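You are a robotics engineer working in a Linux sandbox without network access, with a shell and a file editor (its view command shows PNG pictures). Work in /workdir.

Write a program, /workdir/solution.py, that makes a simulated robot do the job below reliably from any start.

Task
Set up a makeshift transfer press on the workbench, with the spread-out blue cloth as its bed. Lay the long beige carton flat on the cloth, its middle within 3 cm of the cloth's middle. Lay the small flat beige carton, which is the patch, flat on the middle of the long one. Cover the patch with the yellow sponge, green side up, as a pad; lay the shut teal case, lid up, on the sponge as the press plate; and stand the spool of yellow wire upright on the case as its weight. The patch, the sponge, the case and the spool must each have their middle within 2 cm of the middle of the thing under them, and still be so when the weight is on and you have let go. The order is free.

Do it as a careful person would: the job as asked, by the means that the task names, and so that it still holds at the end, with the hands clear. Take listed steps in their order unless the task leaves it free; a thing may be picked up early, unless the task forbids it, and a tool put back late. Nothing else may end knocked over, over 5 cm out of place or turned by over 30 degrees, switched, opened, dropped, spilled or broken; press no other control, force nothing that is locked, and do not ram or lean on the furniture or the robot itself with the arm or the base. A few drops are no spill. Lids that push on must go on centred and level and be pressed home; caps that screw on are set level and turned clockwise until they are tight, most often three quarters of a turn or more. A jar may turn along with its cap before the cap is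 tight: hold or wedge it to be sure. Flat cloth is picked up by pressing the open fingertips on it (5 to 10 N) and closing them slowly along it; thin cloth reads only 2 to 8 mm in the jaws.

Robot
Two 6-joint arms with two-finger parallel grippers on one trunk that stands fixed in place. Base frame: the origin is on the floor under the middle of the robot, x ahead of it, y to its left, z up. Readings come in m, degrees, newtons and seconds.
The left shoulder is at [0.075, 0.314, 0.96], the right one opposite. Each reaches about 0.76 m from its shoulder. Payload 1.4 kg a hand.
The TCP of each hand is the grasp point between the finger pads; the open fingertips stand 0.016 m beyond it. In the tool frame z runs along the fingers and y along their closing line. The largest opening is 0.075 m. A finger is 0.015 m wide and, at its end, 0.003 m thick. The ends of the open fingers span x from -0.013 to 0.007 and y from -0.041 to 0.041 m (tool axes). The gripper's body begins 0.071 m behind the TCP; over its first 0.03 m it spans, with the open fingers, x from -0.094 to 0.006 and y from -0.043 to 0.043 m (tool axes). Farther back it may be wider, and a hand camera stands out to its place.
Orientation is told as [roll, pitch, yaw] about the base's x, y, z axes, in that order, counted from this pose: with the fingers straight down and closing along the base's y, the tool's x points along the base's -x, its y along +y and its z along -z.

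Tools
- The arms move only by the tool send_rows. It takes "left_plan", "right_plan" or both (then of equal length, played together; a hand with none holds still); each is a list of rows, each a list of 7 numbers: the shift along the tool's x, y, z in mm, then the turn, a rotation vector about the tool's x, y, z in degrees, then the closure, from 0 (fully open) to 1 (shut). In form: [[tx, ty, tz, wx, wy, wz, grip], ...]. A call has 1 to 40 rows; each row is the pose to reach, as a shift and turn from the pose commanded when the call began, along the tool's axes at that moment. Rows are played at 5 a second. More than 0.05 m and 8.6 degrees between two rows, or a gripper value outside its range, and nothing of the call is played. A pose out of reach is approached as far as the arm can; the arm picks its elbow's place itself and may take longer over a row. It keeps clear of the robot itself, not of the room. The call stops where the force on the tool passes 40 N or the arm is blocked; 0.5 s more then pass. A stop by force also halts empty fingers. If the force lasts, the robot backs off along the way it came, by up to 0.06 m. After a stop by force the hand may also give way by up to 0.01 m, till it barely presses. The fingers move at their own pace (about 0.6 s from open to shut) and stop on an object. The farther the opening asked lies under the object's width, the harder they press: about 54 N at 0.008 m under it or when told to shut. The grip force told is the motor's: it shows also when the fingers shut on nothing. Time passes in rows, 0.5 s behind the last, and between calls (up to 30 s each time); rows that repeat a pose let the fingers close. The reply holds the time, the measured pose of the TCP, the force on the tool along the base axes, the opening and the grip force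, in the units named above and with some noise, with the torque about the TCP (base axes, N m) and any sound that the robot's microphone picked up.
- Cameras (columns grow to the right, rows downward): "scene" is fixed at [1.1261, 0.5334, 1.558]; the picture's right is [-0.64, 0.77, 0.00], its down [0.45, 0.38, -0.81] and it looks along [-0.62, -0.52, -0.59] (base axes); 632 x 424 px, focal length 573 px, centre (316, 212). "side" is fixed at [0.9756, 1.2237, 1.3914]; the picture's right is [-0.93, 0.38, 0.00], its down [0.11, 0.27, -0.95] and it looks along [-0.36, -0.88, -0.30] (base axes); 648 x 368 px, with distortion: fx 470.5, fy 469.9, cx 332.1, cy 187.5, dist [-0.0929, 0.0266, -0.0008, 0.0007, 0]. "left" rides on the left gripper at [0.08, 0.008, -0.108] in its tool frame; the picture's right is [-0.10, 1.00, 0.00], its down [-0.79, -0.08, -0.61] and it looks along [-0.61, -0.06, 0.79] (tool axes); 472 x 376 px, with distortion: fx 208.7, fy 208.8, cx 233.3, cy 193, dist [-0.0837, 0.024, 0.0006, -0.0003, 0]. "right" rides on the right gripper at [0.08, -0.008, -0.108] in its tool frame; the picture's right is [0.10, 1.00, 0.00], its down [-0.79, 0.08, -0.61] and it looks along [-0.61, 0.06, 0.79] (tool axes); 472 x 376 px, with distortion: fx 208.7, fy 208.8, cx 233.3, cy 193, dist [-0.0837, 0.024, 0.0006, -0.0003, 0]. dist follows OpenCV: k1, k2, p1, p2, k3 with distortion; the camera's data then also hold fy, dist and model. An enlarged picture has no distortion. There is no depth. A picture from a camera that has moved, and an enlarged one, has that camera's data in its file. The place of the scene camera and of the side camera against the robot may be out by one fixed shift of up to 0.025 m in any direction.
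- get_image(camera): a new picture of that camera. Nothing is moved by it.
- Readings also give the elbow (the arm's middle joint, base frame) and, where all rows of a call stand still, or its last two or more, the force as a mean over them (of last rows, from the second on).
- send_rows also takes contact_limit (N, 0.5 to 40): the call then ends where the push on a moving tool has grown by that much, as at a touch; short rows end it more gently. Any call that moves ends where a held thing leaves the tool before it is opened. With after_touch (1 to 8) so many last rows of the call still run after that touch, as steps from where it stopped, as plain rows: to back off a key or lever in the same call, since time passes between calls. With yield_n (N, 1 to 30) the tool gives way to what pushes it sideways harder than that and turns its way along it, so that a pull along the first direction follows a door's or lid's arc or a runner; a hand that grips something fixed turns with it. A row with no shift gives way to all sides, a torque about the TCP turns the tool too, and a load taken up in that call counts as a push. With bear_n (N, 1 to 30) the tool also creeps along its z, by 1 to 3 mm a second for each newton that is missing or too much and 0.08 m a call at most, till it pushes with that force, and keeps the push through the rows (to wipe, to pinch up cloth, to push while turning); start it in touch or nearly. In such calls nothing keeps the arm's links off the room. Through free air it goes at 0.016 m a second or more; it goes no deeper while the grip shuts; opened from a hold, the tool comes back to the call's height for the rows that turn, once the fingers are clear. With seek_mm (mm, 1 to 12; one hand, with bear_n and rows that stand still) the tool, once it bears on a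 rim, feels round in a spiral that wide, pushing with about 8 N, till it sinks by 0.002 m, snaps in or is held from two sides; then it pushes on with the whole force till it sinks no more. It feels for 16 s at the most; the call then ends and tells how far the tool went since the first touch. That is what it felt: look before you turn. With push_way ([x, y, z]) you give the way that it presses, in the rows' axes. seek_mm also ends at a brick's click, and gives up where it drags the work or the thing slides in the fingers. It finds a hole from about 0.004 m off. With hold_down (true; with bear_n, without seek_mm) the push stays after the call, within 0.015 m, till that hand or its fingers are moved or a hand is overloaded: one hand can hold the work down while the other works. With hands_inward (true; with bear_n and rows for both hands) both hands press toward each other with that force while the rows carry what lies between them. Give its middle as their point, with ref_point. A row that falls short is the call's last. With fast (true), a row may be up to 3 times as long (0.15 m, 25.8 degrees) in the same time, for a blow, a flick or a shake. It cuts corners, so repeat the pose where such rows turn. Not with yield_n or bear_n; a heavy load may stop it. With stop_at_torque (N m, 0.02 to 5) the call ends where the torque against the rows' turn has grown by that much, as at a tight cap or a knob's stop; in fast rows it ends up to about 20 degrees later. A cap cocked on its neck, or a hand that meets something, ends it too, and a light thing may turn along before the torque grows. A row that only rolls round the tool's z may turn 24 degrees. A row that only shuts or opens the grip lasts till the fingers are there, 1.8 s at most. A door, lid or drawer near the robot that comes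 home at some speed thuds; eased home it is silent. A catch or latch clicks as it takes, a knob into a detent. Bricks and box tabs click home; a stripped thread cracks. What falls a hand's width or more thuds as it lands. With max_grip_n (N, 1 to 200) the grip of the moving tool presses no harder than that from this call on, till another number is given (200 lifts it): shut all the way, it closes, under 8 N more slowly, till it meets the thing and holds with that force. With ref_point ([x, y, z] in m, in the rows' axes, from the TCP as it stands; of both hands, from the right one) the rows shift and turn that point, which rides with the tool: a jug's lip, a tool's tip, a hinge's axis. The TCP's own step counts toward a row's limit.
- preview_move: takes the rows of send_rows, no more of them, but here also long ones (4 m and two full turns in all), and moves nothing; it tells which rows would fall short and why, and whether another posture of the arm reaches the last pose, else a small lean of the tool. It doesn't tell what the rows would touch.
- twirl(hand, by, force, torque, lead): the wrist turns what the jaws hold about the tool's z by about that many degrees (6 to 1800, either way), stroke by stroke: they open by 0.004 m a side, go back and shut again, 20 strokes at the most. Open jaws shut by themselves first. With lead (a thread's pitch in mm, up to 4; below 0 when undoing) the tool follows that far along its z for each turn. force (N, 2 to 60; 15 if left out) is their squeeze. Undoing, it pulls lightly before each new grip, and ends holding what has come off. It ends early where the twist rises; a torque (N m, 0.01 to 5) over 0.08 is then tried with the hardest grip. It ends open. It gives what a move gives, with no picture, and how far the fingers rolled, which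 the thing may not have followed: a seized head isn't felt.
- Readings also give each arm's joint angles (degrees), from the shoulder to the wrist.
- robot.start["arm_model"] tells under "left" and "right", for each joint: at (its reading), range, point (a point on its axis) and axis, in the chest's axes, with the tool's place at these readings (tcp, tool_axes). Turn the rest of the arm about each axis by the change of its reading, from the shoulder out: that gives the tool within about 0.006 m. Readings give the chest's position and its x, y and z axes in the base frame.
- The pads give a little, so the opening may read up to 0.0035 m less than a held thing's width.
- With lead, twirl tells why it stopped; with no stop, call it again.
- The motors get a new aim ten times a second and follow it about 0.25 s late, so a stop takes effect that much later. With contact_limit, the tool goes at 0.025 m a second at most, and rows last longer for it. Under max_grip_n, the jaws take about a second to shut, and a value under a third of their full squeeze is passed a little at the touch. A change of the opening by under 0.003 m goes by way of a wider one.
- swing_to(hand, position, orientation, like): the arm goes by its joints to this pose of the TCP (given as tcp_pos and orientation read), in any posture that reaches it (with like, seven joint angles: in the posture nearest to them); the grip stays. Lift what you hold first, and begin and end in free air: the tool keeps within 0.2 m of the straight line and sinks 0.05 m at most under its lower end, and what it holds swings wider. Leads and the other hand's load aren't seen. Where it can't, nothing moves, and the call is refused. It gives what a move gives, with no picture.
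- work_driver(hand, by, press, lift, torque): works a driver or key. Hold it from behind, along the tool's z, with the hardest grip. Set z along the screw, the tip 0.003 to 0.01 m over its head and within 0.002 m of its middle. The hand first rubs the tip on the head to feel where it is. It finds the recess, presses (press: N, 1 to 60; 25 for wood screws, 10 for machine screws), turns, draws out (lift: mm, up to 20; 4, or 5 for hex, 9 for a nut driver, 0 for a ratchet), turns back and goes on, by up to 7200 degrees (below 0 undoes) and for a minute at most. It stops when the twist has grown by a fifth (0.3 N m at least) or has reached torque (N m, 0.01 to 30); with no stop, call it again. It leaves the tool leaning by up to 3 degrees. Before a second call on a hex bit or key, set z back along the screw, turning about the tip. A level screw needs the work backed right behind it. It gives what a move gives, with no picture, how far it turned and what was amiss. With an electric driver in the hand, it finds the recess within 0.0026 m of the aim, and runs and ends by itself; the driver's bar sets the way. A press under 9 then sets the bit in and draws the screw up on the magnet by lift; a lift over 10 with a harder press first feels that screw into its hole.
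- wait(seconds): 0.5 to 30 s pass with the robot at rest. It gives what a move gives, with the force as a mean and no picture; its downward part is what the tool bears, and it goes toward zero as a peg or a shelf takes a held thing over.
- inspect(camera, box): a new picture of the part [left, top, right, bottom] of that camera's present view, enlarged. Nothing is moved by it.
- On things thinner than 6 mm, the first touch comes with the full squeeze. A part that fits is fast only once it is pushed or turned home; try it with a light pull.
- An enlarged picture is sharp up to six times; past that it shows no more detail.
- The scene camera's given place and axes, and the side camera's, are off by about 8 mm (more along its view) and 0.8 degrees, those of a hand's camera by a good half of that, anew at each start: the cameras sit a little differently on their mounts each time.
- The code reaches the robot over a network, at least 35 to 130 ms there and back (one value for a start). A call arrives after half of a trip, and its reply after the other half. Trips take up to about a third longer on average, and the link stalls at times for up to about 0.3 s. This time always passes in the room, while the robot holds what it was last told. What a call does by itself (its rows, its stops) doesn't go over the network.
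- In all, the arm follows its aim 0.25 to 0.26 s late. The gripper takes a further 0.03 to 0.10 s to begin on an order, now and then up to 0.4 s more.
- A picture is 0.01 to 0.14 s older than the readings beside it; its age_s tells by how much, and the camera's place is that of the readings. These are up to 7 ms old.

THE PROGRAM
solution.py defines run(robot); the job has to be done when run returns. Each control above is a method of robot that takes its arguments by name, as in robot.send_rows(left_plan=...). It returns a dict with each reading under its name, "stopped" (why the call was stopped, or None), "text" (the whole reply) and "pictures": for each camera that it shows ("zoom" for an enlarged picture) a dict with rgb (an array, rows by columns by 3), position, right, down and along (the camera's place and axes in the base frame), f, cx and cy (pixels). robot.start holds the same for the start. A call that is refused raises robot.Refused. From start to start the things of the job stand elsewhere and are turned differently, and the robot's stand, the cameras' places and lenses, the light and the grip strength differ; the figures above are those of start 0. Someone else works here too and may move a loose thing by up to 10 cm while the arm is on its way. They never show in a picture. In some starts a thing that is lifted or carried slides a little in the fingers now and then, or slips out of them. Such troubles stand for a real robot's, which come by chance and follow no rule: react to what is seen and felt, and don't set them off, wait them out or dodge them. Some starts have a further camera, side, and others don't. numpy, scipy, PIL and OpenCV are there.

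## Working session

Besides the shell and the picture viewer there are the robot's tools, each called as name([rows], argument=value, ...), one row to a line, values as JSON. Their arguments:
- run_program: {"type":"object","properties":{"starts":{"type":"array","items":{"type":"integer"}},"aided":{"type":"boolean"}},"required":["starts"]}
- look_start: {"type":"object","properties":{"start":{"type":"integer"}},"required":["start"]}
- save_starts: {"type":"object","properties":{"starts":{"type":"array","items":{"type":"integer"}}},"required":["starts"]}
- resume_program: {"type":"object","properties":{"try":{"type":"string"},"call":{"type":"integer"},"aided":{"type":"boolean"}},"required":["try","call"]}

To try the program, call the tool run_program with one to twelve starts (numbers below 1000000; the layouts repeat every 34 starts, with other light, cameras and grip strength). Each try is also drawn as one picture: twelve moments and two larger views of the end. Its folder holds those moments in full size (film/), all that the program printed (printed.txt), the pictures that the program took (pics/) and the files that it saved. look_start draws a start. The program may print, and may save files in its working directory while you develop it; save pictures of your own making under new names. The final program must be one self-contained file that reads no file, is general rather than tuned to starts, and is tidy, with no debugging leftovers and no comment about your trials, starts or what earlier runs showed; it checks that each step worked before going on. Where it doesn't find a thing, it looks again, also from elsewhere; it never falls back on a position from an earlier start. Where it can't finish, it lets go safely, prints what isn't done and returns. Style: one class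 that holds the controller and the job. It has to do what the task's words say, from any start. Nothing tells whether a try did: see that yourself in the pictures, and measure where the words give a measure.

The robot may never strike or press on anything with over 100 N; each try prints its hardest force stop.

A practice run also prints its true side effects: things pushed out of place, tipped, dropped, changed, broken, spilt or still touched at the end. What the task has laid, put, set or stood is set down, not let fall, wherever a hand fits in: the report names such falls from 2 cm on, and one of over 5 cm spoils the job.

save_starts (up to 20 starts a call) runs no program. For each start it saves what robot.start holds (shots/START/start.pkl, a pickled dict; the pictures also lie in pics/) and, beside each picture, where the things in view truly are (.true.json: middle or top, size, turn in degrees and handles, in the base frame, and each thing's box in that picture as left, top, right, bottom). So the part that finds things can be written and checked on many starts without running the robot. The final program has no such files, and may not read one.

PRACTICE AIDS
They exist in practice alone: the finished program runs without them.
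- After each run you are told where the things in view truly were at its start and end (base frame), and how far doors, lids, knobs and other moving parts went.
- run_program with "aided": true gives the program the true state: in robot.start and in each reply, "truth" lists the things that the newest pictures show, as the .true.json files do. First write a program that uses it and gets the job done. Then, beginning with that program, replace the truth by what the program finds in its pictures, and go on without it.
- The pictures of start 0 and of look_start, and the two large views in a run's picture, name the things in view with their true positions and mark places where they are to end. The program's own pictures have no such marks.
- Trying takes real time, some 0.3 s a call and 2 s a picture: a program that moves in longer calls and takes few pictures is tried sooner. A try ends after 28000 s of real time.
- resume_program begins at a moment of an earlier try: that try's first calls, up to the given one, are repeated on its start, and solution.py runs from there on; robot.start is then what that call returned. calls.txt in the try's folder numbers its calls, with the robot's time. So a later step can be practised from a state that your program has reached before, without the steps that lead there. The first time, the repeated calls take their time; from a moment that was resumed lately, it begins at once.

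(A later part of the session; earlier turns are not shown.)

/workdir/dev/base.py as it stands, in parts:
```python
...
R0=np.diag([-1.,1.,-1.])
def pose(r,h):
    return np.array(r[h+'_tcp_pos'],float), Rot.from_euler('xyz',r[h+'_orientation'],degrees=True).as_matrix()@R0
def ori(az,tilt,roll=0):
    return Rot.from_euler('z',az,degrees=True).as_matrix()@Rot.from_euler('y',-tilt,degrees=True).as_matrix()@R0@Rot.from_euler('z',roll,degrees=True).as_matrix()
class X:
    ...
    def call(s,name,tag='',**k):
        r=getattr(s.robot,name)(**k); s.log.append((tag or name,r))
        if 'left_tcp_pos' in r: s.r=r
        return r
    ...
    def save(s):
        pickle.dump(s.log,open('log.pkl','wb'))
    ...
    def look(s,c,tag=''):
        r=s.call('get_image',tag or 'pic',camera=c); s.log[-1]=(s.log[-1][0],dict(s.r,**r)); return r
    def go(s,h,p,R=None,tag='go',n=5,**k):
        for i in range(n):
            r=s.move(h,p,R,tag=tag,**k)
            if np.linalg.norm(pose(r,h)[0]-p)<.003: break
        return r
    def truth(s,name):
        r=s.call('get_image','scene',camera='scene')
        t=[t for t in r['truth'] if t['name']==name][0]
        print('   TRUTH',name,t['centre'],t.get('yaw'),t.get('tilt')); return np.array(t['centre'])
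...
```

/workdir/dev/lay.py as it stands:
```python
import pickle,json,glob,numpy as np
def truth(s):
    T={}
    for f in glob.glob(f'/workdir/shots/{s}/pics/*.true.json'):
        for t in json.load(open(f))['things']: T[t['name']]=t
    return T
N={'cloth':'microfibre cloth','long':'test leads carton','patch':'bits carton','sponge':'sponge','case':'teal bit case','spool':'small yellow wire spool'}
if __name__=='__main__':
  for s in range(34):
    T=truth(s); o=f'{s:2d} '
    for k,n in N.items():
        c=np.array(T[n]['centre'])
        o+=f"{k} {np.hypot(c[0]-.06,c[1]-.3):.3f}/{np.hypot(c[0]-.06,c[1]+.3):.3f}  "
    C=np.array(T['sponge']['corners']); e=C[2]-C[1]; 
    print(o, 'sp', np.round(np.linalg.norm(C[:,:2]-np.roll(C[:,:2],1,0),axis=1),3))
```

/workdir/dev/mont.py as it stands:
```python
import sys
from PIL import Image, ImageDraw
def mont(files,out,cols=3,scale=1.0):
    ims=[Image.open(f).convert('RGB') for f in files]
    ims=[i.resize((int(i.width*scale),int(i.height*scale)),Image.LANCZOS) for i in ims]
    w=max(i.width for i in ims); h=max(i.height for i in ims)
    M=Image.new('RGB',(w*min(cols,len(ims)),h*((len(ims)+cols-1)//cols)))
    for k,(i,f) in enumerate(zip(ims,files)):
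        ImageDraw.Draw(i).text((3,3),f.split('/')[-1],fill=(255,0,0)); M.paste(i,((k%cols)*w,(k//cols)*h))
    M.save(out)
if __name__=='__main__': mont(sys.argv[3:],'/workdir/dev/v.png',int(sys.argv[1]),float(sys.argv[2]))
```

View /workdir/dev/v.png

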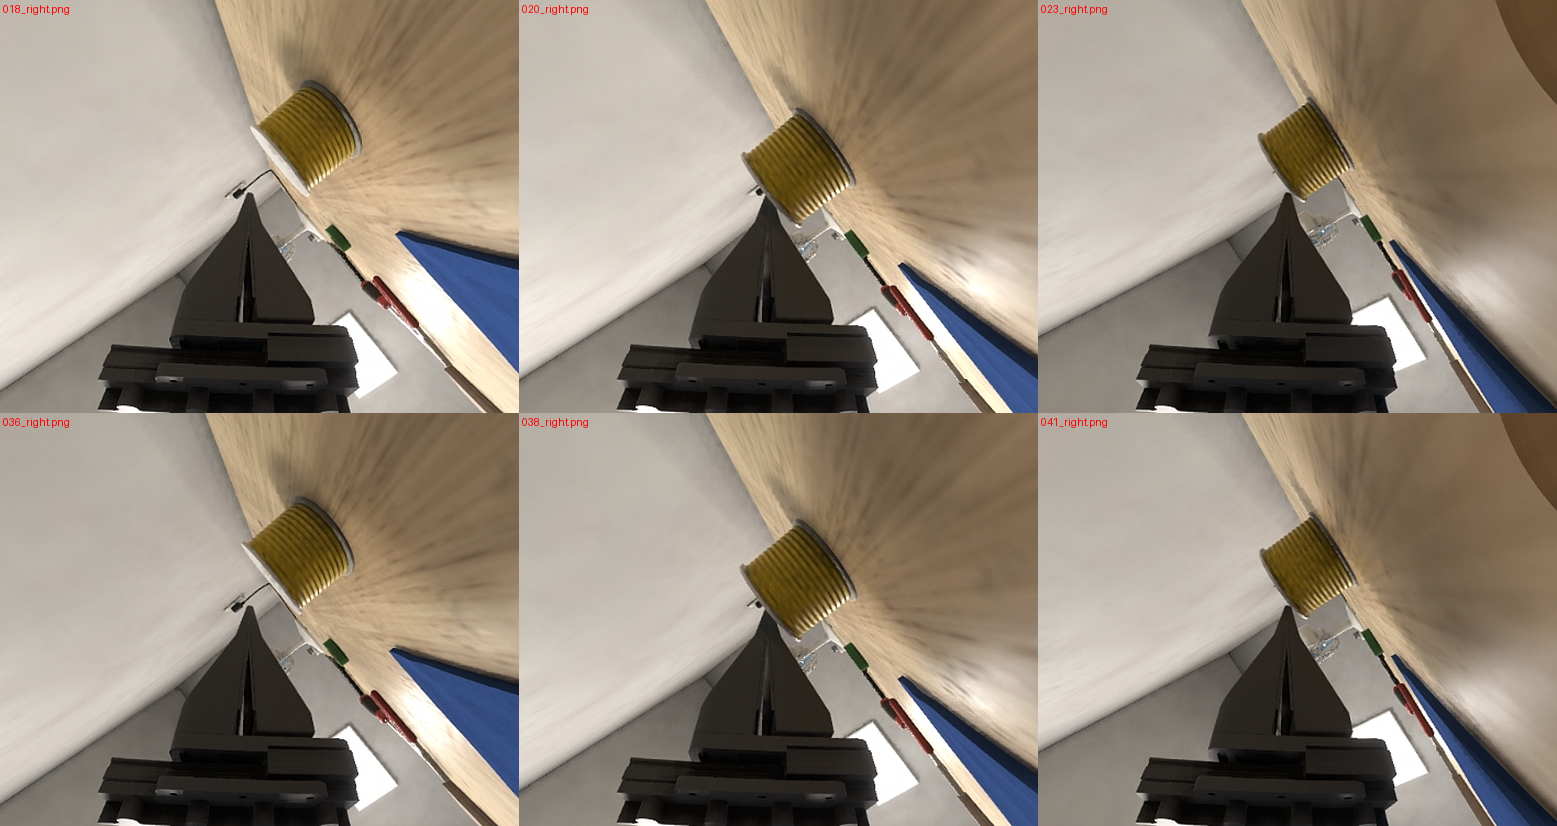

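```bash
cd /workdir; python - <<'E'
import pickle,numpy as np
np.set_printoptions(precision=4,suppress=True,linewidth=200)
s=pickle.load(open('shots/0/start.pkl','rb'))
for h in ('right','left'):
    m=s['arm_model'][h]
    for k,v in m.items():
        if k=='joints':
            for j in v: print(j)
        else: print(k,v)
import sys; sys.path.insert(0,'dev')
from lay import *
for s in (0,4,9,10,21,28,30,5,11,17,20,33):
    T=truth(s); c=T[N['spool']]['centre']; d=T[N['sponge']]['centre']; print(s,c,round(np.hypot(c[0]-.06,c[1]+.3),3),d)
for s in range(40):
    st=pickle.load(open(f'shots/{s}/start.pkl','rb')); p=st['pictures']
    print(s,np.round(p['scene']['position'],2),round(p['scene']['f']),p['scene']['rgb'].shape[:2],p['left']['rgb'].shape[:2],round(p['left']['f']),round(p['right']['f']),'side' in p, st['chest position'])
E
cat > dev/e6.py <<'E'
def run(robot):
    x=X(robot); h='right'; rec=[]
    try:
        p,R=pose(x.r,h); x.go(h,p+[0,0,.14],ori(0,30),tag='up',n=1)
        def swing(P,R):
            x.call('swing_to',hand=h,position=[float(v) for v in P],orientation=[float(v) for v in Rot.from_matrix(R@R0).as_euler('xyz',degrees=True)],like=x.r[h+'_joint angles'])
            x.c=(np.array(P,float),R); rec.append(('swing',x.c,x.r)); print(x.r['text'][:300])
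        def to(Ps,tag,hold=0):
            p0,Q=x.c; rows=[[*map(float,Q.T@(np.array(P)-p0)*1000),0,0,0,0] for P in Ps]
            x.call('send_rows',**{h+'_plan':rows+[rows[-1]]*hold}); x.c=(np.array(Ps[-1],float),Q); rec.append((tag,x.c,x.r))
        for P,R in (([.52,-.15,1.0],ori(18,35)),([.68,-.15,1.0],ori(14,60))):
            swing(P,R)
            x.call('wait',seconds=2); rec.append(('wait',x.c,x.r))
            for d,n in (([0,0,-.004],7),([0,0,.004],10),([0,.002,0],6),([0,-.002,0],8),([-.002,0,0],7),([.002,0,0],7)):
                for i in range(n): to([x.c[0]+d],'step')
            for k in range(2):
                c=x.c[0]
                to([c+[0,0,-.02],c+[0,0,-.04]],'down'); to([c+[0,0,-.02],c],'up')
                to([c+np.array([0,.006,.016])*(-1)**i*(1-i/8) for i in range(9)],'dither')
            for i in range(2):
                to([x.c[0]+[0,0,-.003*j] for j in range(1,11)],'slowdown')
            swing(P,R)
        swing([.52,-.15,1.02],ori(18,20))
        x.call('inspect',camera=h,box=[130,100,340,268])
        x.look(h)
        sc=robot.start['pictures']['scene']; q=np.array([sc['right'],sc['down'],sc['along']])@(np.array([.47,-.16,1.1])-sc['position']); u,v=sc['cx']+sc['f']*q[0]/q[2],sc['cy']+sc['f']*q[1]/q[2]
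        x.call('inspect',camera='scene',box=[int(max(0,u-120)),int(max(0,v-90)),int(u+120),int(v+90)])
    finally:
        x.log.append(('rec',[(t,c,{k:v for k,v in r.items() if k.startswith('right') or k=='clock'}) for t,c,r in rec])); x.save()
E
cat dev/base.py dev/e6.py > solution.py
```

```text
at [0.29, 26.82, 0.0, 93.28, 59.84, 89.67, -0.3]
range [[-148.0, 173.0], [-88.0, 118.0], [0.0, 0.0], [2.0, 175.0], [-88.0, 88.0], [2.0, 178.0], [-118.0, 118.0]]
point [[0.06, -0.3, -0.0409], [0.08, -0.2999, 0.0], [0.08, -0.2999, 0.0], [0.1991, -0.2993, 0.2356], [0.4412, -0.2981, 0.1646], [0.4807, -0.2979, 0.0907], [0.4413, -0.2979, 0.0553]]
axis [[0.0, 0.0, 1.0], [-0.005, 1.0, 0.0], [0.0, 0.0, 0.0], [-0.005, 1.0, 0.0], [-0.005, 1.0, 0.0], [-1.0, -0.005, -0.001], [0.001, 0.0057, -1.0]]
slides [False, False, False, False, False, False, False]
tcp [0.3974, -0.2976, -0.0757]
tool_axes [[-0.9999, -0.0102, -0.0011], [-0.0102, 0.9999, 0.0057], [0.001, 0.0057, -1.0]]
at [-43.04, 27.06, 0.0, 92.12, 60.23, 90.66, -42.98]
range [[-148.0, 173.0], [-88.0, 118.0], [0.0, 0.0], [2.0, 175.0], [-88.0, 88.0], [2.0, 178.0], [-118.0, 118.0]]
point [[0.06, 0.3, -0.0409], [0.0746, 0.3136, 0.0], [0.0746, 0.3136, 0.0], [0.1624, 0.3956, 0.2351], [0.3401, 0.5616, 0.168], [0.3695, 0.5891, 0.0944], [0.3406, 0.5627, 0.0587]]
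axis [[0.0, 0.0, -1.0], [-0.6825, 0.7308, 0.0], [0.0, 0.0, 0.0], [-0.6825, 0.7308, 0.0], [-0.6825, 0.7308, 0.0], [0.7308, 0.6825, 0.0102], [0.0004, -0.0153, 0.9999]]
slides [False, False, False, False, False, False, False]
tcp [0.2966, 0.5646, -0.0723]
tool_axes [[-1.0, -0.0011, 0.0004], [-0.0011, 0.9999, 0.0153], [-0.0004, 0.0153, -0.9999]]
0 [0.672, -0.164, 0.92] 0.627 [0.788, -0.185, 0.916]
4 [0.806, -0.133, 0.92] 0.764 [0.676, -0.315, 0.916]
9 [0.662, -0.707, 0.92] 0.727 [0.503, -0.675, 0.916]
10 [0.82, -0.225, 0.92] 0.764 [0.515, -0.321, 0.916]
21 [0.789, -0.139, 0.92] 0.747 [0.684, -0.276, 0.916]
28 [0.788, -0.322, 0.92] 0.728 [0.572, -0.295, 0.916]
30 [0.832, -0.235, 0.92] 0.775 [0.67, -0.231, 0.916]
5 [0.75, -0.33, 0.92] 0.691 [0.559, -0.344, 0.916]
11 [0.75, -0.354, 0.92] 0.692 [0.414, -0.314, 0.916]
17 [0.737, -0.387, 0.92] 0.683 [0.611, -0.372, 0.916]
20 [0.735, -0.413, 0.92] 0.684 [0.487, -0.31, 0.916]
33 [0.75, -0.253, 0.92] 0.692 [0.609, -0.389, 0.916]
0 [1.13 0.53 1.56] 573 (424, 632) (376, 472) 209 209 True [0.0001, 0.0, 0.96]
1 [ 1.24 -0.15  1.5 ] 524 (424, 632) (376, 472) 209 209 True [-0.0, 0.0001, 0.9601]
2 [1.04 0.4  1.48] 518 (424, 632) (376, 472) 209 209 True [-0.0001, -0.0, 0.9603]
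3 [1.31 0.17 1.92] 582 (424, 632) (376, 472) 209 209 True [0.0001, -0.0001, 0.9601]
4 [0.85 0.52 1.73] 435 (424, 632) (376, 472) 209 209 True [-0.0002, -0.0001, 0.9601]
5 [ 1.33 -0.1   1.51] 556 (424, 632) (376, 472) 209 209 True [-0.0, -0.0, 0.96]
6 [ 1.18 -0.29  1.51] 529 (424, 632) (376, 472) 209 209 True [-0.0001, -0.0001, 0.96]
7 [ 0.96 -0.15  1.71] 500 (424, 632) (376, 472) 209 209 True [-0.0, -0.0001, 0.96]
8 [ 1.17 -0.09  1.52] 540 (424, 632) (376, 472) 209 209 True [0.0, -0.0001, 0.9601]
9 [1.2  0.29 1.6 ] 502 (424, 632) (376, 472) 209 209 True [0.0002, 0.0001, 0.96]
10 [0.96 0.48 1.65] 442 (424, 632) (376, 472) 209 209 True [0.0001, 0.0, 0.9601]
11 [0.86 0.59 1.57] 582 (424, 632) (376, 472) 209 209 True [0.0001, 0.0001, 0.9601]
12 [ 1.05 -0.23  1.64] 475 (424, 632) (376, 472) 209 209 True [-0.0001, -0.0, 0.9601]
13 [1.05 0.31 1.6 ] 470 (424, 632) (376, 472) 209 209 True [-0.0, -0.0001, 0.9599]
14 [0.95 0.37 1.68] 465 (424, 632) (376, 472) 209 209 True [-0.0001, -0.0, 0.9601]
15 [0.89 0.57 1.63] 436 (424, 632) (376, 472) 209 209 True [0.0001, -0.0, 0.96]
16 [ 1.19 -0.22  1.95] 582 (424, 632) (376, 472) 209 209 True [-0.0002, -0.0, 0.9599]
17 [0.94 0.3  1.73] 439 (424, 632) (376, 472) 209 209 True [-0.0001, 0.0, 0.9602]
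18 [ 1.13 -0.01  1.72] 434 (424, 632) (376, 472) 209 209 True [-0.0, 0.0001, 0.9599]
19 [ 1.02 -0.06  1.62] 439 (424, 632) (376, 472) 209 209 True [0.0, -0.0001, 0.9601]
20 [0.58 0.57 1.65] 487 (424, 632) (376, 472) 209 209 True [0.0001, 0.0001, 0.96]
21 [0.92 0.77 2.  ] 568 (424, 632) (376, 472) 209 209 True [-0.0001, 0.0, 0.9599]
22 [0.2  0.43 1.65] 374 (424, 632) (376, 472) 209 209 True [-0.0001, 0.0, 0.9598]
23 [0.89 0.39 1.64] 457 (424, 632) (376, 472) 209 209 True [0.0002, -0.0001, 0.9602]
24 [ 0.95 -0.3   1.7 ] 408 (424, 632) (376, 472) 209 209 True [-0.0, -0.0001, 0.96]
25 [ 1.04 -0.01  1.68] 488 (424, 632) (376, 472) 209 209 True [-0.0001, 0.0001, 0.96]
26 [ 1.1  -0.32  1.65] 502 (424, 632) (376, 472) 209 209 True [0.0, 0.0002, 0.96]
27 [ 1.21 -0.29  1.49] 582 (424, 632) (376, 472) 209 209 True [0.0, 0.0001, 0.9601]
28 [ 1.27 -0.15  1.5 ] 552 (424, 632) (376, 472) 209 209 True [-0.0001, 0.0001, 0.9602]
29 [1.2  0.11 1.61] 421 (424, 632) (376, 472) 209 209 True [-0.0002, 0.0, 0.9599]
30 [1.3  0.37 1.51] 525 (424, 632) (376, 472) 209 209 True [0.0, -0.0, 0.9599]
31 [0.99 0.47 1.45] 462 (424, 632) (376, 472) 209 209 True [0.0002, 0.0001, 0.9599]
32 [ 1.1  -0.24  1.57] 474 (424, 632) (376, 472) 209 209 True [-0.0002, -0.0, 0.9597]
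33 [0.59 0.44 1.7 ] 467 (424, 632) (376, 472) 209 209 True [0.0002, 0.0001, 0.9602]
34 [1.1  0.27 1.72] 549 (424, 632) (376, 472) 209 209 True [-0.0, -0.0, 0.9599]
35 [1.14 0.07 1.63] 491 (424, 632) (376, 472) 209 209 True [-0.0, 0.0001, 0.96]
36 [0.95 0.12 1.75] 429 (424, 632) (376, 472) 209 209 True [0.0, 0.0, 0.9599]
37 [ 1.05 -0.09  1.72] 486 (424, 632) (376, 472) 209 209 True [-0.0002, -0.0, 0.9599]
38 [ 0.24 -0.54  1.67] 435 (424, 632) (376, 472) 209 209 True [0.0001, -0.0, 0.9601]
39 [1.47 0.29 1.84] 582 (424, 632) (376, 472) 209 209 True [0.0002, 0.0001, 0.9598]
```

run_program(starts=[1,12], aided=true)

```text
start 1: the program ran to its end; ended at 109 s after 117 calls; force stops 0; side effects: none; picture: runs/008_start1/film.png
truly, at the start (base frame, m): test leads carton middle [0.741, 0.067, 0.908], turned 90.0 degrees; microfibre cloth middle [0.474, -0.069, 0.903], its own corners [[0.654, -0.224, 0.903], [0.627, 0.099, 0.904], [0.305, 0.079, 0.903], [0.331, -0.243, 0.905]], 100% lying open; bits carton middle [0.556, 0.14, 0.906], turned -70.0 degrees; sponge middle [0.481, -0.404, 0.916]; teal bit case middle [0.445, 0.155, 0.908], turned 90.0 degrees; small yellow wire spool middle [0.73, -0.289, 0.92], turned -61.0 degrees; bit case lid middle [0.445, 0.155, 0.921], turned 90.0 degrees; right steel bench drawer middle [0.721, 0.016, 0.778], slid to 0.0 (shut 0.0, open 0.415)
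truly, at the end (base frame, m): test leads carton middle [0.741, 0.067, 0.908], turned 90.0 degrees; microfibre cloth middle [0.474, -0.069, 0.903], its own corners [[0.654, -0.224, 0.903], [0.627, 0.099, 0.904], [0.305, 0.079, 0.903], [0.331, -0.243, 0.905]], 100% lying open; bits carton middle [0.556, 0.14, 0.906], turned -70.0 degrees; sponge middle [0.481, -0.404, 0.916]; teal bit case middle [0.445, 0.155, 0.908], turned 90.0 degrees; small yellow wire spool middle [0.73, -0.289, 0.92], turned -61.0 degrees; bit case lid middle [0.445, 0.155, 0.921], turned 90.0 degrees; right steel bench drawer middle [0.721, 0.016, 0.778], slid to 0.0 (shut 0.0, open 0.415); pliers middle [0.901, 0.014, 0.908], turned 120.0 degrees
truly, parts that move: right steel bench drawer slides from 0 (shut) to 415 (open) mm: 0 at the start, 0 to 0 on the way, 0 at the end
clock: 2.9
left_tcp_pos: [0.4962, 0.3014, 0.8856]
left_orientation: [0.4, 0.2, -0.3]
left_contact_force: [0.6, -0.5, -0.5]
left_torque: [-0.01, -0.01, -0.02]
left_finger_gap: 0.0749
left_grip_force: 0.0
left_joint angles: [0.0, 52.3, 0.0, 50.5, 77.4, 90.4, -0.3]
left_elbow: [0.2897, 0.2977, 1.1183]

clock: 54.8
left_tcp_pos: [0.4962, 0.3012, 0.8856]
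left_orientation: [0.4, 0.2, -0.3]
left_contact_force: [0.7, -0.2, 0.2]
left_torque: [0.03, 0.01, 0.0]
left_finger_gap: 0.0749
left_grip_force: 0.1
left_joint angles: [0.0, 52.3, 0.0, 50.5, 77.4, 90.4, -0.3]
left_elbow: [0.2897, 0.2977, 1.1183]
righ
clock: 55.8
left_tcp_pos: [0.4962, 0.3014, 0.8855]
left_orientation: [0.4, 0.3, -0.3]
left_contact_force: [-3.9, 0.5, -0.5]
left_torque: [-0.01, -0.02, 0.02]
left_finger_gap: 0.0749
left_grip_force: 0.0
left_joint angles: [0.0, 52.3, 0.0, 50.5, 77.5, 90.4, -0.3]
left_elbow: [0.2897, 0.2977, 1.1183]

clock: 108.0
left_tcp_pos: [0.4962, 0.3013, 0.8856]
left_orientation: [0.4, 0.2, -0.3]
left_contact_force: [0.4, -0.2, 0.2]
left_torque: [0.0, -0.02, 0.02]
left_finger_gap: 0.0749
left_grip_force: 0.1
left_joint angles: [0.0, 52.3, 0.0, 50.5, 77.4, 90.4, -0.3]
left_elbow: [0.2897, 0.2977, 1.1183]
ri
clock: 109.2
left_tcp_pos: [0.4962, 0.3014, 0.8856]
left_orientation: [0.4, 0.2, -0.3]
left_contact_force: [0.3, -0.4, -1.2]
left_torque: [-0.01, 0.03, 0.0]
left_finger_gap: 0.0749
left_grip_force: 0.1
left_joint angles: [0.0, 52.3, 0.0, 50.5, 77.4, 90.4, -0.3]
left_elbow: [0.2897, 0.2977, 1.1183]
r

start 12: the program ran to its end; ended at 107 s after 117 calls; force stops 0; side effects: none; picture: runs/008_start12/film.png
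truly, at the start (base frame, m): test leads carton middle [0.671, 0.139, 0.908], turned 90.0 degrees; microfibre cloth middle [0.474, -0.069, 0.903], its own corners [[0.654, -0.224, 0.903], [0.627, 0.099, 0.904], [0.305, 0.079, 0.903], [0.331, -0.243, 0.905]], 100% lying open; bits carton middle [0.532, 0.129, 0.906], turned 163.0 degrees; sponge middle [0.381, -0.353, 0.916]; teal bit case middle [0.438, 0.155, 0.908], turned 90.0 degrees; small yellow wire spool middle [0.69, -0.316, 0.92], turned -95.0 degrees; bit case lid middle [0.438, 0.155, 0.921], turned 90.0 degrees; right steel bench drawer middle [0.721, 0.016, 0.778], slid to 0.0 (shut 0.0, open 0.415)
truly, at the end (base frame, m): test leads carton middle [0.671, 0.139, 0.908], turned 90.0 degrees; microfibre cloth middle [0.474, -0.069, 0.903], its own corners [[0.654, -0.224, 0.903], [0.627, 0.099, 0.904], [0.305, 0.079, 0.903], [0.331, -0.243, 0.905]], 100% lying open; bits carton middle [0.532, 0.129, 0.906], turned 163.0 degrees; sponge middle [0.381, -0.353, 0.916]; teal bit case middle [0.438, 0.155, 0.908], turned 90.0 degrees; small yellow wire spool middle [0.69, -0.316, 0.92], turned -95.0 degrees; bit case lid middle [0.438, 0.155, 0.921], turned 90.0 degrees; right steel bench drawer middle [0.721, 0.016, 0.778], slid to 0.0 (shut 0.0, open 0.415); pliers middle [0.894, 0.014, 0.908], turned 120.0 degrees
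truly, parts that move: right steel bench drawer slides from 0 (shut) to 415 (open) mm: 0 at the start, 0 to 0 on the way, 0 at the end
clock: 2.6
left_tcp_pos: [0.4987, 0.302, 0.8884]
left_orientation: [-0.4, -0.4, 0.1]
left_contact_force: [1.2, -0.6, 1.1]
left_torque: [-0.01, 0.03, -0.04]
left_finger_gap: 0.0751
left_grip_force: 0.0
left_joint angles: [-0.4, 52.3, 0.0, 49.7, 77.6, 89.6, -0.3]
left_elbow: [0.2891, 0.3001, 1.1199]
r
clock: 53.7
left_tcp_pos: [0.4987, 0.3018, 0.8883]
left_orientation: [-0.4, -0.4, 0.1]
left_contact_force: [0.1, 0.2, -0.1]
left_torque: [0.03, 0.04, 0.01]
left_finger_gap: 0.0751
left_grip_force: 0.0
left_joint angles: [-0.3, 52.3, 0.0, 49.7, 77.6, 89.6, -0.3]
left_elbow: [0.2891, 0.3001, 1.1199]
r
clock: 54.7
left_tcp_pos: [0.4987, 0.302, 0.8882]
left_orientation: [-0.4, -0.4, 0.1]
left_contact_force: [-4.2, 0.3, -0.1]
left_torque: [0.0, 0.0, 0.02]
left_finger_gap: 0.0751
left_grip_force: 0.1
left_joint angles: [-0.4, 52.3, 0.0, 49.7, 77.6, 89.6, -0.3]
left_elbow: [0.2891, 0.3001, 1.1199]
rig
clock: 105.5
left_tcp_pos: [0.4987, 0.3019, 0.8883]
left_orientation: [-0.4, -0.4, 0.1]
left_contact_force: [0.1, -0.4, 0.3]
left_torque: [0.0, 0.0, 0.02]
left_finger_gap: 0.0751
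left_grip_force: 0.1
left_joint angles: [-0.3, 52.3, 0.0, 49.7, 77.6, 89.6, -0.3]
left_elbow: [0.2891, 0.3001, 1.1199]
ri
clock: 106.7
left_tcp_pos: [0.4987, 0.3016, 0.8883]
left_orientation: [-0.4, -0.4, 0.1]
left_contact_force: [1.0, 0.4, 0.2]
left_torque: [0.0, 0.02, 0.03]
left_finger_gap: 0.0751
left_grip_force: 0.0
left_joint angles: [-0.3, 52.3, 0.0, 49.7, 77.6, 89.6, -0.3]
left_elbow: [0.2891, 0.3001, 1.1199]
ri
```

```bash
cd /workdir; cat > dev/j6.py <<'E'
import pickle,sys,numpy as np
from scipy.spatial.transform import Rotation as Rot
np.set_printoptions(precision=1,suppress=True,linewidth=200,floatmode='fixed')
R0=np.diag([-1.,1,-1])
def ik(p,R,by=-.3):
    W=p-.044*R[:,0]-.1664*R[:,2]-[.06,by,.96]
    q1=np.arctan2(W[1],W[0]); u=np.array([np.cos(q1),np.sin(q1),0]); n=np.array([-u[1],u[0],0]); z=R[:,2]
    pitch=np.arctan2(z@u,z[2]); q5=np.arcsin(z@n)
    r=W@u-.02-.074*np.sin(pitch); h=W[2]-.074*np.cos(pitch); D=np.hypot(r,h)
    b=np.arccos(np.clip((D*D-.264**2-.2523**2)/2/.264/.2523,-1,1)); q2=np.arctan2(r,h)-np.arctan2(.2523*np.sin(b),.264+.2523*np.cos(b))
    q3=b+np.radians(13.8); q4=pitch-q2-q3
    x0=np.cos(pitch)*u-np.sin(pitch)*np.array([0,0,1]); q6=np.arctan2(R[:,0]@np.cross(z,x0),R[:,0]@x0)
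    return np.degrees([q1,q2,q3,q4,q5+np.pi/2,q6])
if __name__=='__main__':
  rec=pickle.load(open(sys.argv[1],'rb'))[-1][1]
  for t,(P,R),r in rec:
    q=np.delete(r['right_joint angles'],2); p=np.array(r['right_tcp_pos'])
    print(f'{t:8s}',(P-rec[0][1][0])*1000,'err',(p-P)*1000,'dq',q-ik(P,R))
E
python dev/j6.py runs/008_start1/log.pkl | cut -c1-120
```

```text
swing    [0.0 0.0 0.0] err [-0.6  0.1 -6.1] dq [-0.1  0.6  0.0  0.2 -0.2 -0.2]
wait     [0.0 0.0 0.0] err [-0.6  0.3 -6.2] dq [-0.1  0.7  0.0  0.2 -0.2 -0.2]
step     [ 0.0  0.0 -4.0] err [ 0.6  0.6 -2.3] dq [ 0.0  0.7 -0.8  0.6 -0.2 -0.2]
step     [ 0.0  0.0 -8.0] err [-0.5  0.4 -3.6] dq [ 0.0  0.8 -0.6  0.7 -0.2 -0.2]
step     [  0.0   0.0 -12.0] err [ 0.5  0.3 -2.9] dq [-0.1  0.8 -0.8  0.7 -0.2 -0.2]
step     [  0.0   0.0 -16.0] err [ 0.7 -0.2 -3.0] dq [-0.2  0.8 -0.9  0.7 -0.2 -0.2]
step     [  0.0   0.0 -20.0] err [-0.2  0.4 -4.2] dq [-0.1  0.8 -0.6  0.5 -0.2 -0.2]
step     [  0.0   0.0 -24.0] err [-0.4  0.3 -4.4] dq [-0.1  0.7 -0.5  0.6 -0.2 -0.2]
step     [  0.0   0.0 -28.0] err [ 0.4  0.5 -2.1] dq [-0.1  0.7 -0.9  0.7 -0.2 -0.2]
step     [  0.0   0.0 -24.0] err [ 0.1  0.6 -6.1] dq [ 0.0  0.7 -0.1 -0.1 -0.2 -0.2]
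step     [  0.0   0.0 -20.0] err [-0.8 -0.1 -8.8] dq [-0.1  0.7  0.5 -0.3 -0.2 -0.2]
step     [  0.0   0.0 -16.0] err [-0.7  0.3 -9.2] dq [-0.1  0.8  0.5 -0.4 -0.2 -0.2]
step     [  0.0   0.0 -12.0] err [ 0.0  0.1 -8.1] dq [-0.1  0.8  0.5 -0.4 -0.2 -0.2]
step     [ 0.0  0.0 -8.0] err [-0.2  0.1 -8.3] dq [-0.1  0.8  0.5 -0.3 -0.2 -0.2]
step     [ 0.0  0.0 -4.0] err [-0.5  0.2 -7.5] dq [-0.1  0.7  0.5 -0.3 -0.2 -0.2]
step     [0.0 0.0 0.0] err [ 0.4  0.0 -6.2] dq [-0.1  0.6  0.3 -0.3 -0.2 -0.2]
step     [0.0 0.0 4.0] err [-0.1  0.0 -6.9] dq [-0.1  0.5  0.6 -0.5 -0.2 -0.2]
step     [0.0 0.0 8.0] err [-0.9  0.7 -6.0] dq [ 0.0  0.4  0.4 -0.2 -0.2 -0.2]
step     [ 0.0  0.0 12.0] err [-0.9  0.5 -5.8] dq [ 0.0  0.4  0.7 -0.3 -0.2 -0.2]
step     [ 0.0  2.0 12.0] err [ 0.1 -0.6 -2.2] dq [-0.1  0.2  0.1 -0.1 -0.0 -0.3]
step     [ 0.0  4.0 12.0] err [-0.3 -1.7 -2.3] dq [-0.3  0.0  0.3 -0.2  0.2 -0.5]
step     [ 0.0  6.0 12.0] err [-0.7 -1.1 -1.0] dq [-0.2 -0.1  0.4 -0.1  0.5 -0.4]
step     [ 0.0  8.0 12.0] err [-0.8 -1.3  0.1] dq [-0.2 -0.3  0.4 -0.2  0.8 -0.4]
step     [ 0.0 10.0 12.0] err [-1.0 -1.2  0.9] dq [-0.2 -0.5  0.6 -0.2  1.1 -0.5]
step     [ 0.0 12.0 12.0] err [-0.5 -1.9  2.4] dq [-0.3 -0.5  0.3 -0.2  1.3 -0.5]
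step     [ 0.0 10.0 12.0] err [-0.5 -0.1  2.4] dq [-0.0 -0.4  0.2 -0.1  1.2 -0.3]
step     [ 0.0  8.0 12.0] err [0.1 1.0 2.5] dq [ 0.0 -0.2 -0.1 -0.0  1.0 -0.2]
step     [ 0.0  6.0 12.0] err [0.4 1.8 2.5] dq [ 0.2 -0.0 -0.3  0.1  0.8  0.0]
step     [ 0.0  4.0 12.0] err [0.0 1.8 0.6] dq [ 0.2  0.1 -0.3  0.0  0.6  0.1]
step     [ 0.0  2.0 12.0] err [0.4 2.2 0.4] dq [ 0.3  0.3 -0.5  0.1  0.5  0.2]
step     [ 0.0  0.0 12.0] err [ 0.2  1.8 -1.9] dq [ 0.2  0.5 -0.3  0.2  0.2  0.2]
step     [ 0.0 -2.0 12.0] err [ 0.9  1.0 -1.8] dq [ 0.1  0.5 -0.6  0.3 -0.1  0.2]
step     [ 0.0 -4.0 12.0] err [ 0.8  2.1 -2.3] dq [ 0.2  0.7 -0.6  0.3 -0.3  0.2]
step     [-2.0 -4.0 12.0] err [ 0.0  1.0 -5.4] dq [ 0.2  0.9 -0.3  0.3 -0.2  0.1]
step     [-4.0 -4.0 12.0] err [ 0.8  1.2 -4.8] dq [ 0.2  1.0 -0.8  0.5 -0.2  0.1]
step     [-6.0 -4.0 12.0] err [ 0.4  0.4 -4.5] dq [ 0.1  1.0 -0.8  0.7 -0.1  0.1]
step     [-8.0 -4.0 12.0] err [ 0.0  0.2 -4.2] dq [ 0.0  0.9 -0.7  0.7 -0.1 -0.0]
step     [-10.0  -4.0  12.0] err [ 0.6 -0.3 -5.0] dq [-0.1  1.0 -0.6  0.5 -0.0 -0.2]
step     [-12.0  -4.0  12.0] err [ 0.5 -0.6 -4.6] dq [-0.1  0.9 -0.6  0.6  0.0 -0.1]
step     [-14.0  -4.0  12.0] err [ 0.2 -0.9 -4.4] dq [-0.1  0.8 -0.5  0.6  0.1 -0.2]
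step     [-12.0  -4.0  12.0] err [-1.6 -1.0 -4.6] dq [-0.1  0.4  0.0  0.5  0.0 -0.1]
step     [-10.0  -4.0  12.0] err [-3.0 -1.0 -3.8] dq [ 0.0  0.1  0.5  0.3 -0.0 -0.1]
step     [-8.0 -4.0 12.0] err [-2.6 -0.8 -0.3] dq [ 0.0 -0.4  0.5  0.1 -0.1 -0.0]
step     [-6.0 -4.0 12.0] err [-2.3 -0.5  0.9] dq [ 0.1 -0.5  0.5  0.0 -0.1 -0.0]
step     [-4.0 -4.0 12.0] err [-1.6 -0.1  1.6] dq [ 0.1 -0.6  0.4 -0.2 -0.2  0.0]
step     [-2.0 -4.0 12.0] err [-1.5  0.6  2.9] dq [ 0.2 -0.5  0.3 -0.1 -0.2  0.1]
step     [ 0.0 -4.0 12.0] err [-0.9  1.2  2.3] dq [ 0.1 -0.4  0.2 -0.2 -0.4  0.2]
down     [  0.0  -4.0 -28.0] err [-0.9  1.0  2.0] dq [ 0.2 -0.1 -0.4  0.5 -0.3  0.2]
up       [ 0.0 -4.0 12.0] err [-1.1  0.7  1.3] dq [ 0.1 -0.4  0.5 -0.3 -0.4  0.2]
dither   [ 0.0 -4.0 12.0] err [-1.2 -0.6 -1.1] dq [ 0.0 -0.0  0.1  0.2 -0.6 -0.0]
down     [  0.0  -4.0 -28.0] err [-0.4  0.6 -0.1] dq [ 0.1  0.3 -0.6  0.6 -0.5 -0.0]
up       [ 0.0 -4.0 12.0] err [ 0.1  0.4 -0.5] dq [ 0.0 -0.0  0.1 -0.2 -0.5 -0.0]
dither   [ 0.0 -4.0 12.0] err [-0.1 -0.2 -0.2] dq [-0.1  0.2 -0.2  0.2 -0.7 -0.2]
slowdown [  0.0  -4.0 -18.0] err [ 0.6 -0.2 -1.1] dq [-0.1  0.5 -0.7  0.6 -0.7 -0.1]
slowdown [  0.0  -4.0 -48.0] err [-0.5 -0.2  1.0] dq [-0.1  0.1 -0.6  0.7 -0.6 -0.1]
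swing    [0.0 0.0 0.0] err [-0.7 -2.2 -3.7] dq [-0.3  0.1  0.5 -0.1 -0.3 -0.5]
swing    [160.0   0.0   0.0] err [-4.1 -1.0  0.3] dq [-0.0 -0.4 -0.0  1.3 -0.9  0.1]
wait     [160.0   0.0   0.0] err [-2.7 -0.4  3.2] dq [-0.0 -0.5 -0.2  0.9 -0.8  0.1]
step     [160.0   0.0  -4.0] err [-0.2 -0.1 10.1] dq [-0.0 -0.5 -0.9  0.9 -0.8  0.1]
step     [160.0   0.0  -8.0] err [-0.6 -0.1  8.5] dq [-0.0 -0.5 -0.8  0.9 -0.8  0.1]
step     [160.0   0.0 -12.0] err [-0.3  0.5  8.0] dq [ 0.1 -0.3 -1.0  1.0 -0.8  0.1]
step     [160.0   0.0 -16.0] err [-1.1  0.4  6.4] dq [ 0.1 -0.4 -0.7  0.9 -0.8  0.1]
step     [160.0   0.0 -20.0] err [-0.8  0.4  8.4] dq [ 0.1 -0.5 -0.8  0.8 -0.8  0.1]
step     [160.0   0.0 -24.0] err [-0.2 -0.1  7.7] dq [-0.0 -0.4 -0.7  0.8 -0.8  0.1]
step     [160.0   0.0 -28.0] err [-0.6  0.2  8.1] dq [-0.0 -0.5 -0.7  0.9 -0.8  0.1]
step     [160.0   0.0 -24.0] err [-0.6  0.4  4.1] dq [ 0.1 -0.4 -0.0  0.2 -0.8  0.1]
step     [160.0   0.0 -20.0] err [-0.7  0.1  1.5] dq [-0.0 -0.3  0.3 -0.2 -0.8  0.1]
step     [160.0   0.0 -16.0] err [-1.1  0.0 -0.4] dq [-0.0 -0.3  0.4 -0.3 -0.8  0.1]
step     [160.0   0.0 -12.0] err [-0.3  0.1  1.6] dq [-0.0 -0.2  0.1 -0.0 -0.8  0.1]
step     [160.0   0.0  -8.0] err [-0.8  0.7 -0.6] dq [ 0.1 -0.0  0.2  0.1 -0.8  0.1]
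step     [160.0   0.0  -4.0] err [ 0.1 -0.4  0.5] dq [-0.0 -0.0  0.1 -0.0 -0.8  0.1]
step     [160.0   0.0   0.0] err [-0.5  0.3 -1.5] dq [-0.0 -0.0  0.3 -0.3 -0.8  0.1]
step     [160.0   0.0   4.0] err [-0.7  0.2 -2.1] dq [-0.0 -0.1  0.3 -0.2 -0.8  0.1]
step     [160.0   0.0   8.0] err [-1.1  0.3 -3.0] dq [ 0.1 -0.0  0.5 -0.2 -0.8  0.1]
step     [160.0   0.0  12.0] err [-0.1  0.3  0.6] dq [-0.0  0.0 -0.1 -0.0 -0.8  0.1]
step     [160.0   2.0  12.0] err [-0.3 -0.8  0.5] dq [-0.1 -0.1  0.1 -0.0 -0.6  0.0]
step     [160.0   4.0  12.0] err [-0.5 -1.8  0.8] dq [-0.2 -0.3  0.3 -0.1 -0.3 -0.1]
step     [160.0   6.0  12.0] err [-0.7 -2.7  1.7] dq [-0.3 -0.4  0.4 -0.0  0.0 -0.2]
step     [160.0   8.0  12.0] err [-1.2 -2.4  2.0] dq [-0.3 -0.5  0.5 -0.1  0.3 -0.3]
step     [160.0  10.0  12.0] err [-0.1 -2.0  4.6] dq [-0.3 -0.5  0.1 -0.1  0.7 -0.3]
step     [160.0  12.0  12.0] err [-0.4 -1.4  5.0] dq [-0.2 -0.6  0.2 -0.1  1.1 -0.3]
step     [160.0  10.0  12.0] err [-0.1 -1.2  5.2] dq [-0.1 -0.5  0.0  0.0  0.8 -0.2]
step     [160.0   8.0  12.0] err [0.0 0.5 4.9] dq [ 0.0 -0.3 -0.3  0.2  0.6 -0.2]
step     [160.0   6.0  12.0] err [0.2 1.3 4.8] dq [ 0.1 -0.1 -0.5  0.2  0.4 -0.1]
step     [160.0   4.0  12.0] err [0.3 2.7 4.7] dq [ 0.4  0.0 -0.8  0.3  0.2  0.0]
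step     [160.0   2.0  12.0] err [0.7 2.6 4.9] dq [ 0.3  0.2 -1.0  0.4 -0.0  0.1]
step     [160.0   0.0  12.0] err [0.4 2.0 1.7] dq [ 0.2  0.2 -0.8  0.5 -0.5  0.2]
step     [160.0  -2.0  12.0] err [0.8 1.4 1.7] dq [ 0.2  0.4 -1.0  0.5 -0.8  0.3]
step     [160.0  -4.0  12.0] err [ 0.0  2.1 -1.7] dq [ 0.3  0.5 -0.7  0.6 -1.1  0.4]
step     [158.0  -4.0  12.0] err [ 0.0  1.6 -7.4] dq [ 0.3  1.0 -0.7  0.7 -1.1  0.3]
step     [156.0  -4.0  12.0] err [  0.0   1.2 -10.0] dq [ 0.2  1.1 -0.7  0.7 -1.0  0.3]
step     [154.0  -4.0  12.0] err [ 0.1  0.7 -9.0] dq [ 0.2  1.1 -0.7  0.8 -1.0  0.3]
step     [152.0  -4.0  12.0] err [ 0.4  0.5 -9.2] dq [ 0.1  1.2 -0.7  0.8 -0.9  0.3]
step     [150.0  -4.0  12.0] err [ 0.1  0.2 -9.2] dq [ 0.1  1.0 -0.6  0.7 -0.9  0.2]
step     [148.0  -4.0  12.0] err [ 0.6  0.3 -9.6] dq [ 0.0  1.2 -0.7  0.7 -0.8  0.2]
step     [146.0  -4.0  12.0] err [ 1.1 -0.1 -8.6] dq [-0.0  1.1 -0.8  0.8 -0.8  0.2]
step     [148.0  -4.0  12.0] err [-0.7 -0.2 -8.8] dq [ 0.0  0.7  0.0  0.5 -0.8  0.2]
step     [150.0  -4.0  12.0] err [-1.0 -0.4 -4.7] dq [ 0.1  0.1  0.2  0.2 -0.9  0.2]
step     [152.0  -4.0  12.0] err [-1.3  0.1  1.3] dq [ 0.1 -0.3  0.2  0.1 -0.9  0.3]
step     [154.0  -4.0  12.0] err [-1.6  0.4  5.3] dq [ 0.2 -0.7  0.3  0.0 -1.0  0.3]
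step     [156.0  -4.0  12.0] err [-1.4  0.9  4.4] dq [ 0.1 -0.7  0.4 -0.3 -1.0  0.3]
step     [158.0  -4.0  12.0] err [-1.5  0.9  5.3] dq [ 0.2 -0.7  0.3 -0.1 -1.2  0.3]
step     [160.0  -4.0  12.0] err [-1.7  1.3  5.2] dq [ 0.2 -0.7  0.3 -0.1 -1.2  0.4]
down     [160.0  -4.0 -28.0] err [-0.6  1.3  9.5] dq [ 0.2 -0.7 -0.7  0.8 -1.2  0.3]
up       [160.0  -4.0  12.0] err [-1.0  0.8 -2.5] dq [ 0.1  0.0  0.4 -0.2 -1.2  0.3]
dither   [160.0  -4.0  12.0] err [-0.6  0.6 -0.8] dq [ 0.1  0.1 -0.2  0.3 -1.4  0.1]
down     [160.0  -4.0 -28.0] err [0.6 0.3 8.3] dq [ 0.0 -0.5 -0.8  0.7 -1.5  0.1]
up       [160.0  -4.0  12.0] err [-1.9  0.5 -8.3] dq [ 0.1  0.1  1.2 -0.5 -1.5  0.1]
dither   [160.0  -4.0  12.0] err [-0.7  0.6 -1.2] dq [ 0.1  0.1 -0.2  0.4 -1.5  0.1]
slowdown [160.0  -4.0 -18.0] err [0.2 0.8 6.9] dq [ 0.1 -0.1 -1.2  1.0 -1.4  0.1]
slowdown [160.0  -4.0 -48.0] err [0.4 0.2 9.9] dq [ 0.0 -0.5 -1.0  1.2 -1.4  0.1]
swing    [160.0   0.0   0.0] err [-0.8 -2.4 -9.1] dq [-0.2  0.6  0.4  0.1 -1.0 -0.2]
swing    [ 0.0  0.0 20.0] err [-4.1 -2.6 -8.1] dq [-0.2 -3.3  8.1 -3.6 -0.1 -0.4]
```

```bash
cd /workdir; python dev/j6.py runs/008_start12/log.pkl | grep -v ^step | cut -c1-120; ls runs/008_start1/pics; python dev/mont.py 3 1 runs/008_start1/pics/1*.png runs/008_start12/pics/1*.png
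```

```text
swing    [0.0 0.0 0.0] err [ 1.0  0.6 -8.1] dq [-0.1  1.0  0.0 -0.1 -0.2 -0.1]
wait     [0.0 0.0 0.0] err [ 0.9  0.7 -7.9] dq [-0.1  1.0  0.0 -0.1 -0.2 -0.1]
down     [  0.0  -4.0 -28.0] err [-0.2  1.3  4.8] dq [ 0.2 -0.1 -0.8  0.7 -0.2  0.2]
up       [ 0.0 -4.0 12.0] err [-0.8  0.8  3.8] dq [ 0.2 -0.4  0.0  0.0 -0.2  0.2]
dither   [ 0.0 -4.0 12.0] err [ 0.3  0.0 -2.5] dq [ 0.0  0.4 -0.2  0.1 -0.5 -0.0]
down     [  0.0  -4.0 -28.0] err [ 0.7 -0.3 -2.4] dq [-0.1  0.8 -0.8  0.7 -0.5 -0.0]
up       [ 0.0 -4.0 12.0] err [-0.6  0.7 -6.1] dq [ 0.1  0.4  0.5 -0.3 -0.4 -0.0]
dither   [ 0.0 -4.0 12.0] err [0.5 0.0 0.1] dq [ 0.0  0.3 -0.4  0.2 -0.6 -0.0]
slowdown [  0.0  -4.0 -18.0] err [ 0.4  0.2 -2.1] dq [ 0.0  0.6 -0.6  0.5 -0.5 -0.0]
slowdown [  0.0  -4.0 -48.0] err [-0.4  0.1  0.3] dq [ 0.0  0.2 -0.5  0.6 -0.5 -0.0]
swing    [0.0 0.0 0.0] err [ 0.0 -2.3 -4.0] dq [-0.3  0.2  0.5 -0.2 -0.2 -0.4]
swing    [160.0   0.0   0.0] err [-4.8 -0.3 -0.7] dq [ 0.1 -0.5  0.4  1.0 -0.8  0.1]
wait     [160.0   0.0   0.0] err [-2.0  0.0  3.5] dq [ 0.1 -0.5  0.1  0.4 -0.7  0.1]
down     [160.0  -4.0 -28.0] err [-0.4  1.1  9.8] dq [ 0.1 -0.7 -0.6  0.7 -1.5  0.3]
up       [160.0  -4.0  12.0] err [-2.7  0.9 -5.7] dq [ 0.1 -0.3  1.3 -0.4 -1.5  0.3]
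dither   [160.0  -4.0  12.0] err [-0.9 -0.2 -0.3] dq [-0.1 -0.2  0.2  0.0 -1.7  0.1]
down     [160.0  -4.0 -28.0] err [ 0.7  1.2 11.2] dq [ 0.0 -0.6 -1.0  0.7 -1.7  0.2]
up       [160.0  -4.0  12.0] err [-0.3  0.5 -0.5] dq [ 0.0 -0.1  0.2 -0.1 -1.7  0.1]
dither   [160.0  -4.0  12.0] err [0.7 0.3 1.4] dq [ 0.0  0.2 -0.6  0.2 -1.6  0.1]
slowdown [160.0  -4.0 -18.0] err [-0.6  1.0  0.6] dq [ 0.1  0.1 -0.3  0.3 -1.6  0.1]
slowdown [160.0  -4.0 -48.0] err [-0.2  0.0 10.4] dq [ 0.0 -0.8 -0.5  0.7 -1.6  0.1]
swing    [160.0   0.0   0.0] err [-0.5 -1.3 -4.1] dq [-0.2  0.1  0.4 -0.2 -1.1 -0.2]
swing    [ 0.0  0.0 20.0] err [-3.5 -2.6 -7.2] dq [-0.3 -2.9  6.9 -3.1 -0.2 -0.3]
000_left.json
000_left.png
000_right.json
000_right.png
000_scene.json
000_scene.png
000_side.json
000_side.png
133_zoom.json
133_zoom.png
134_right.json
134_right.png
135_zoom.json
135_zoom.png
```

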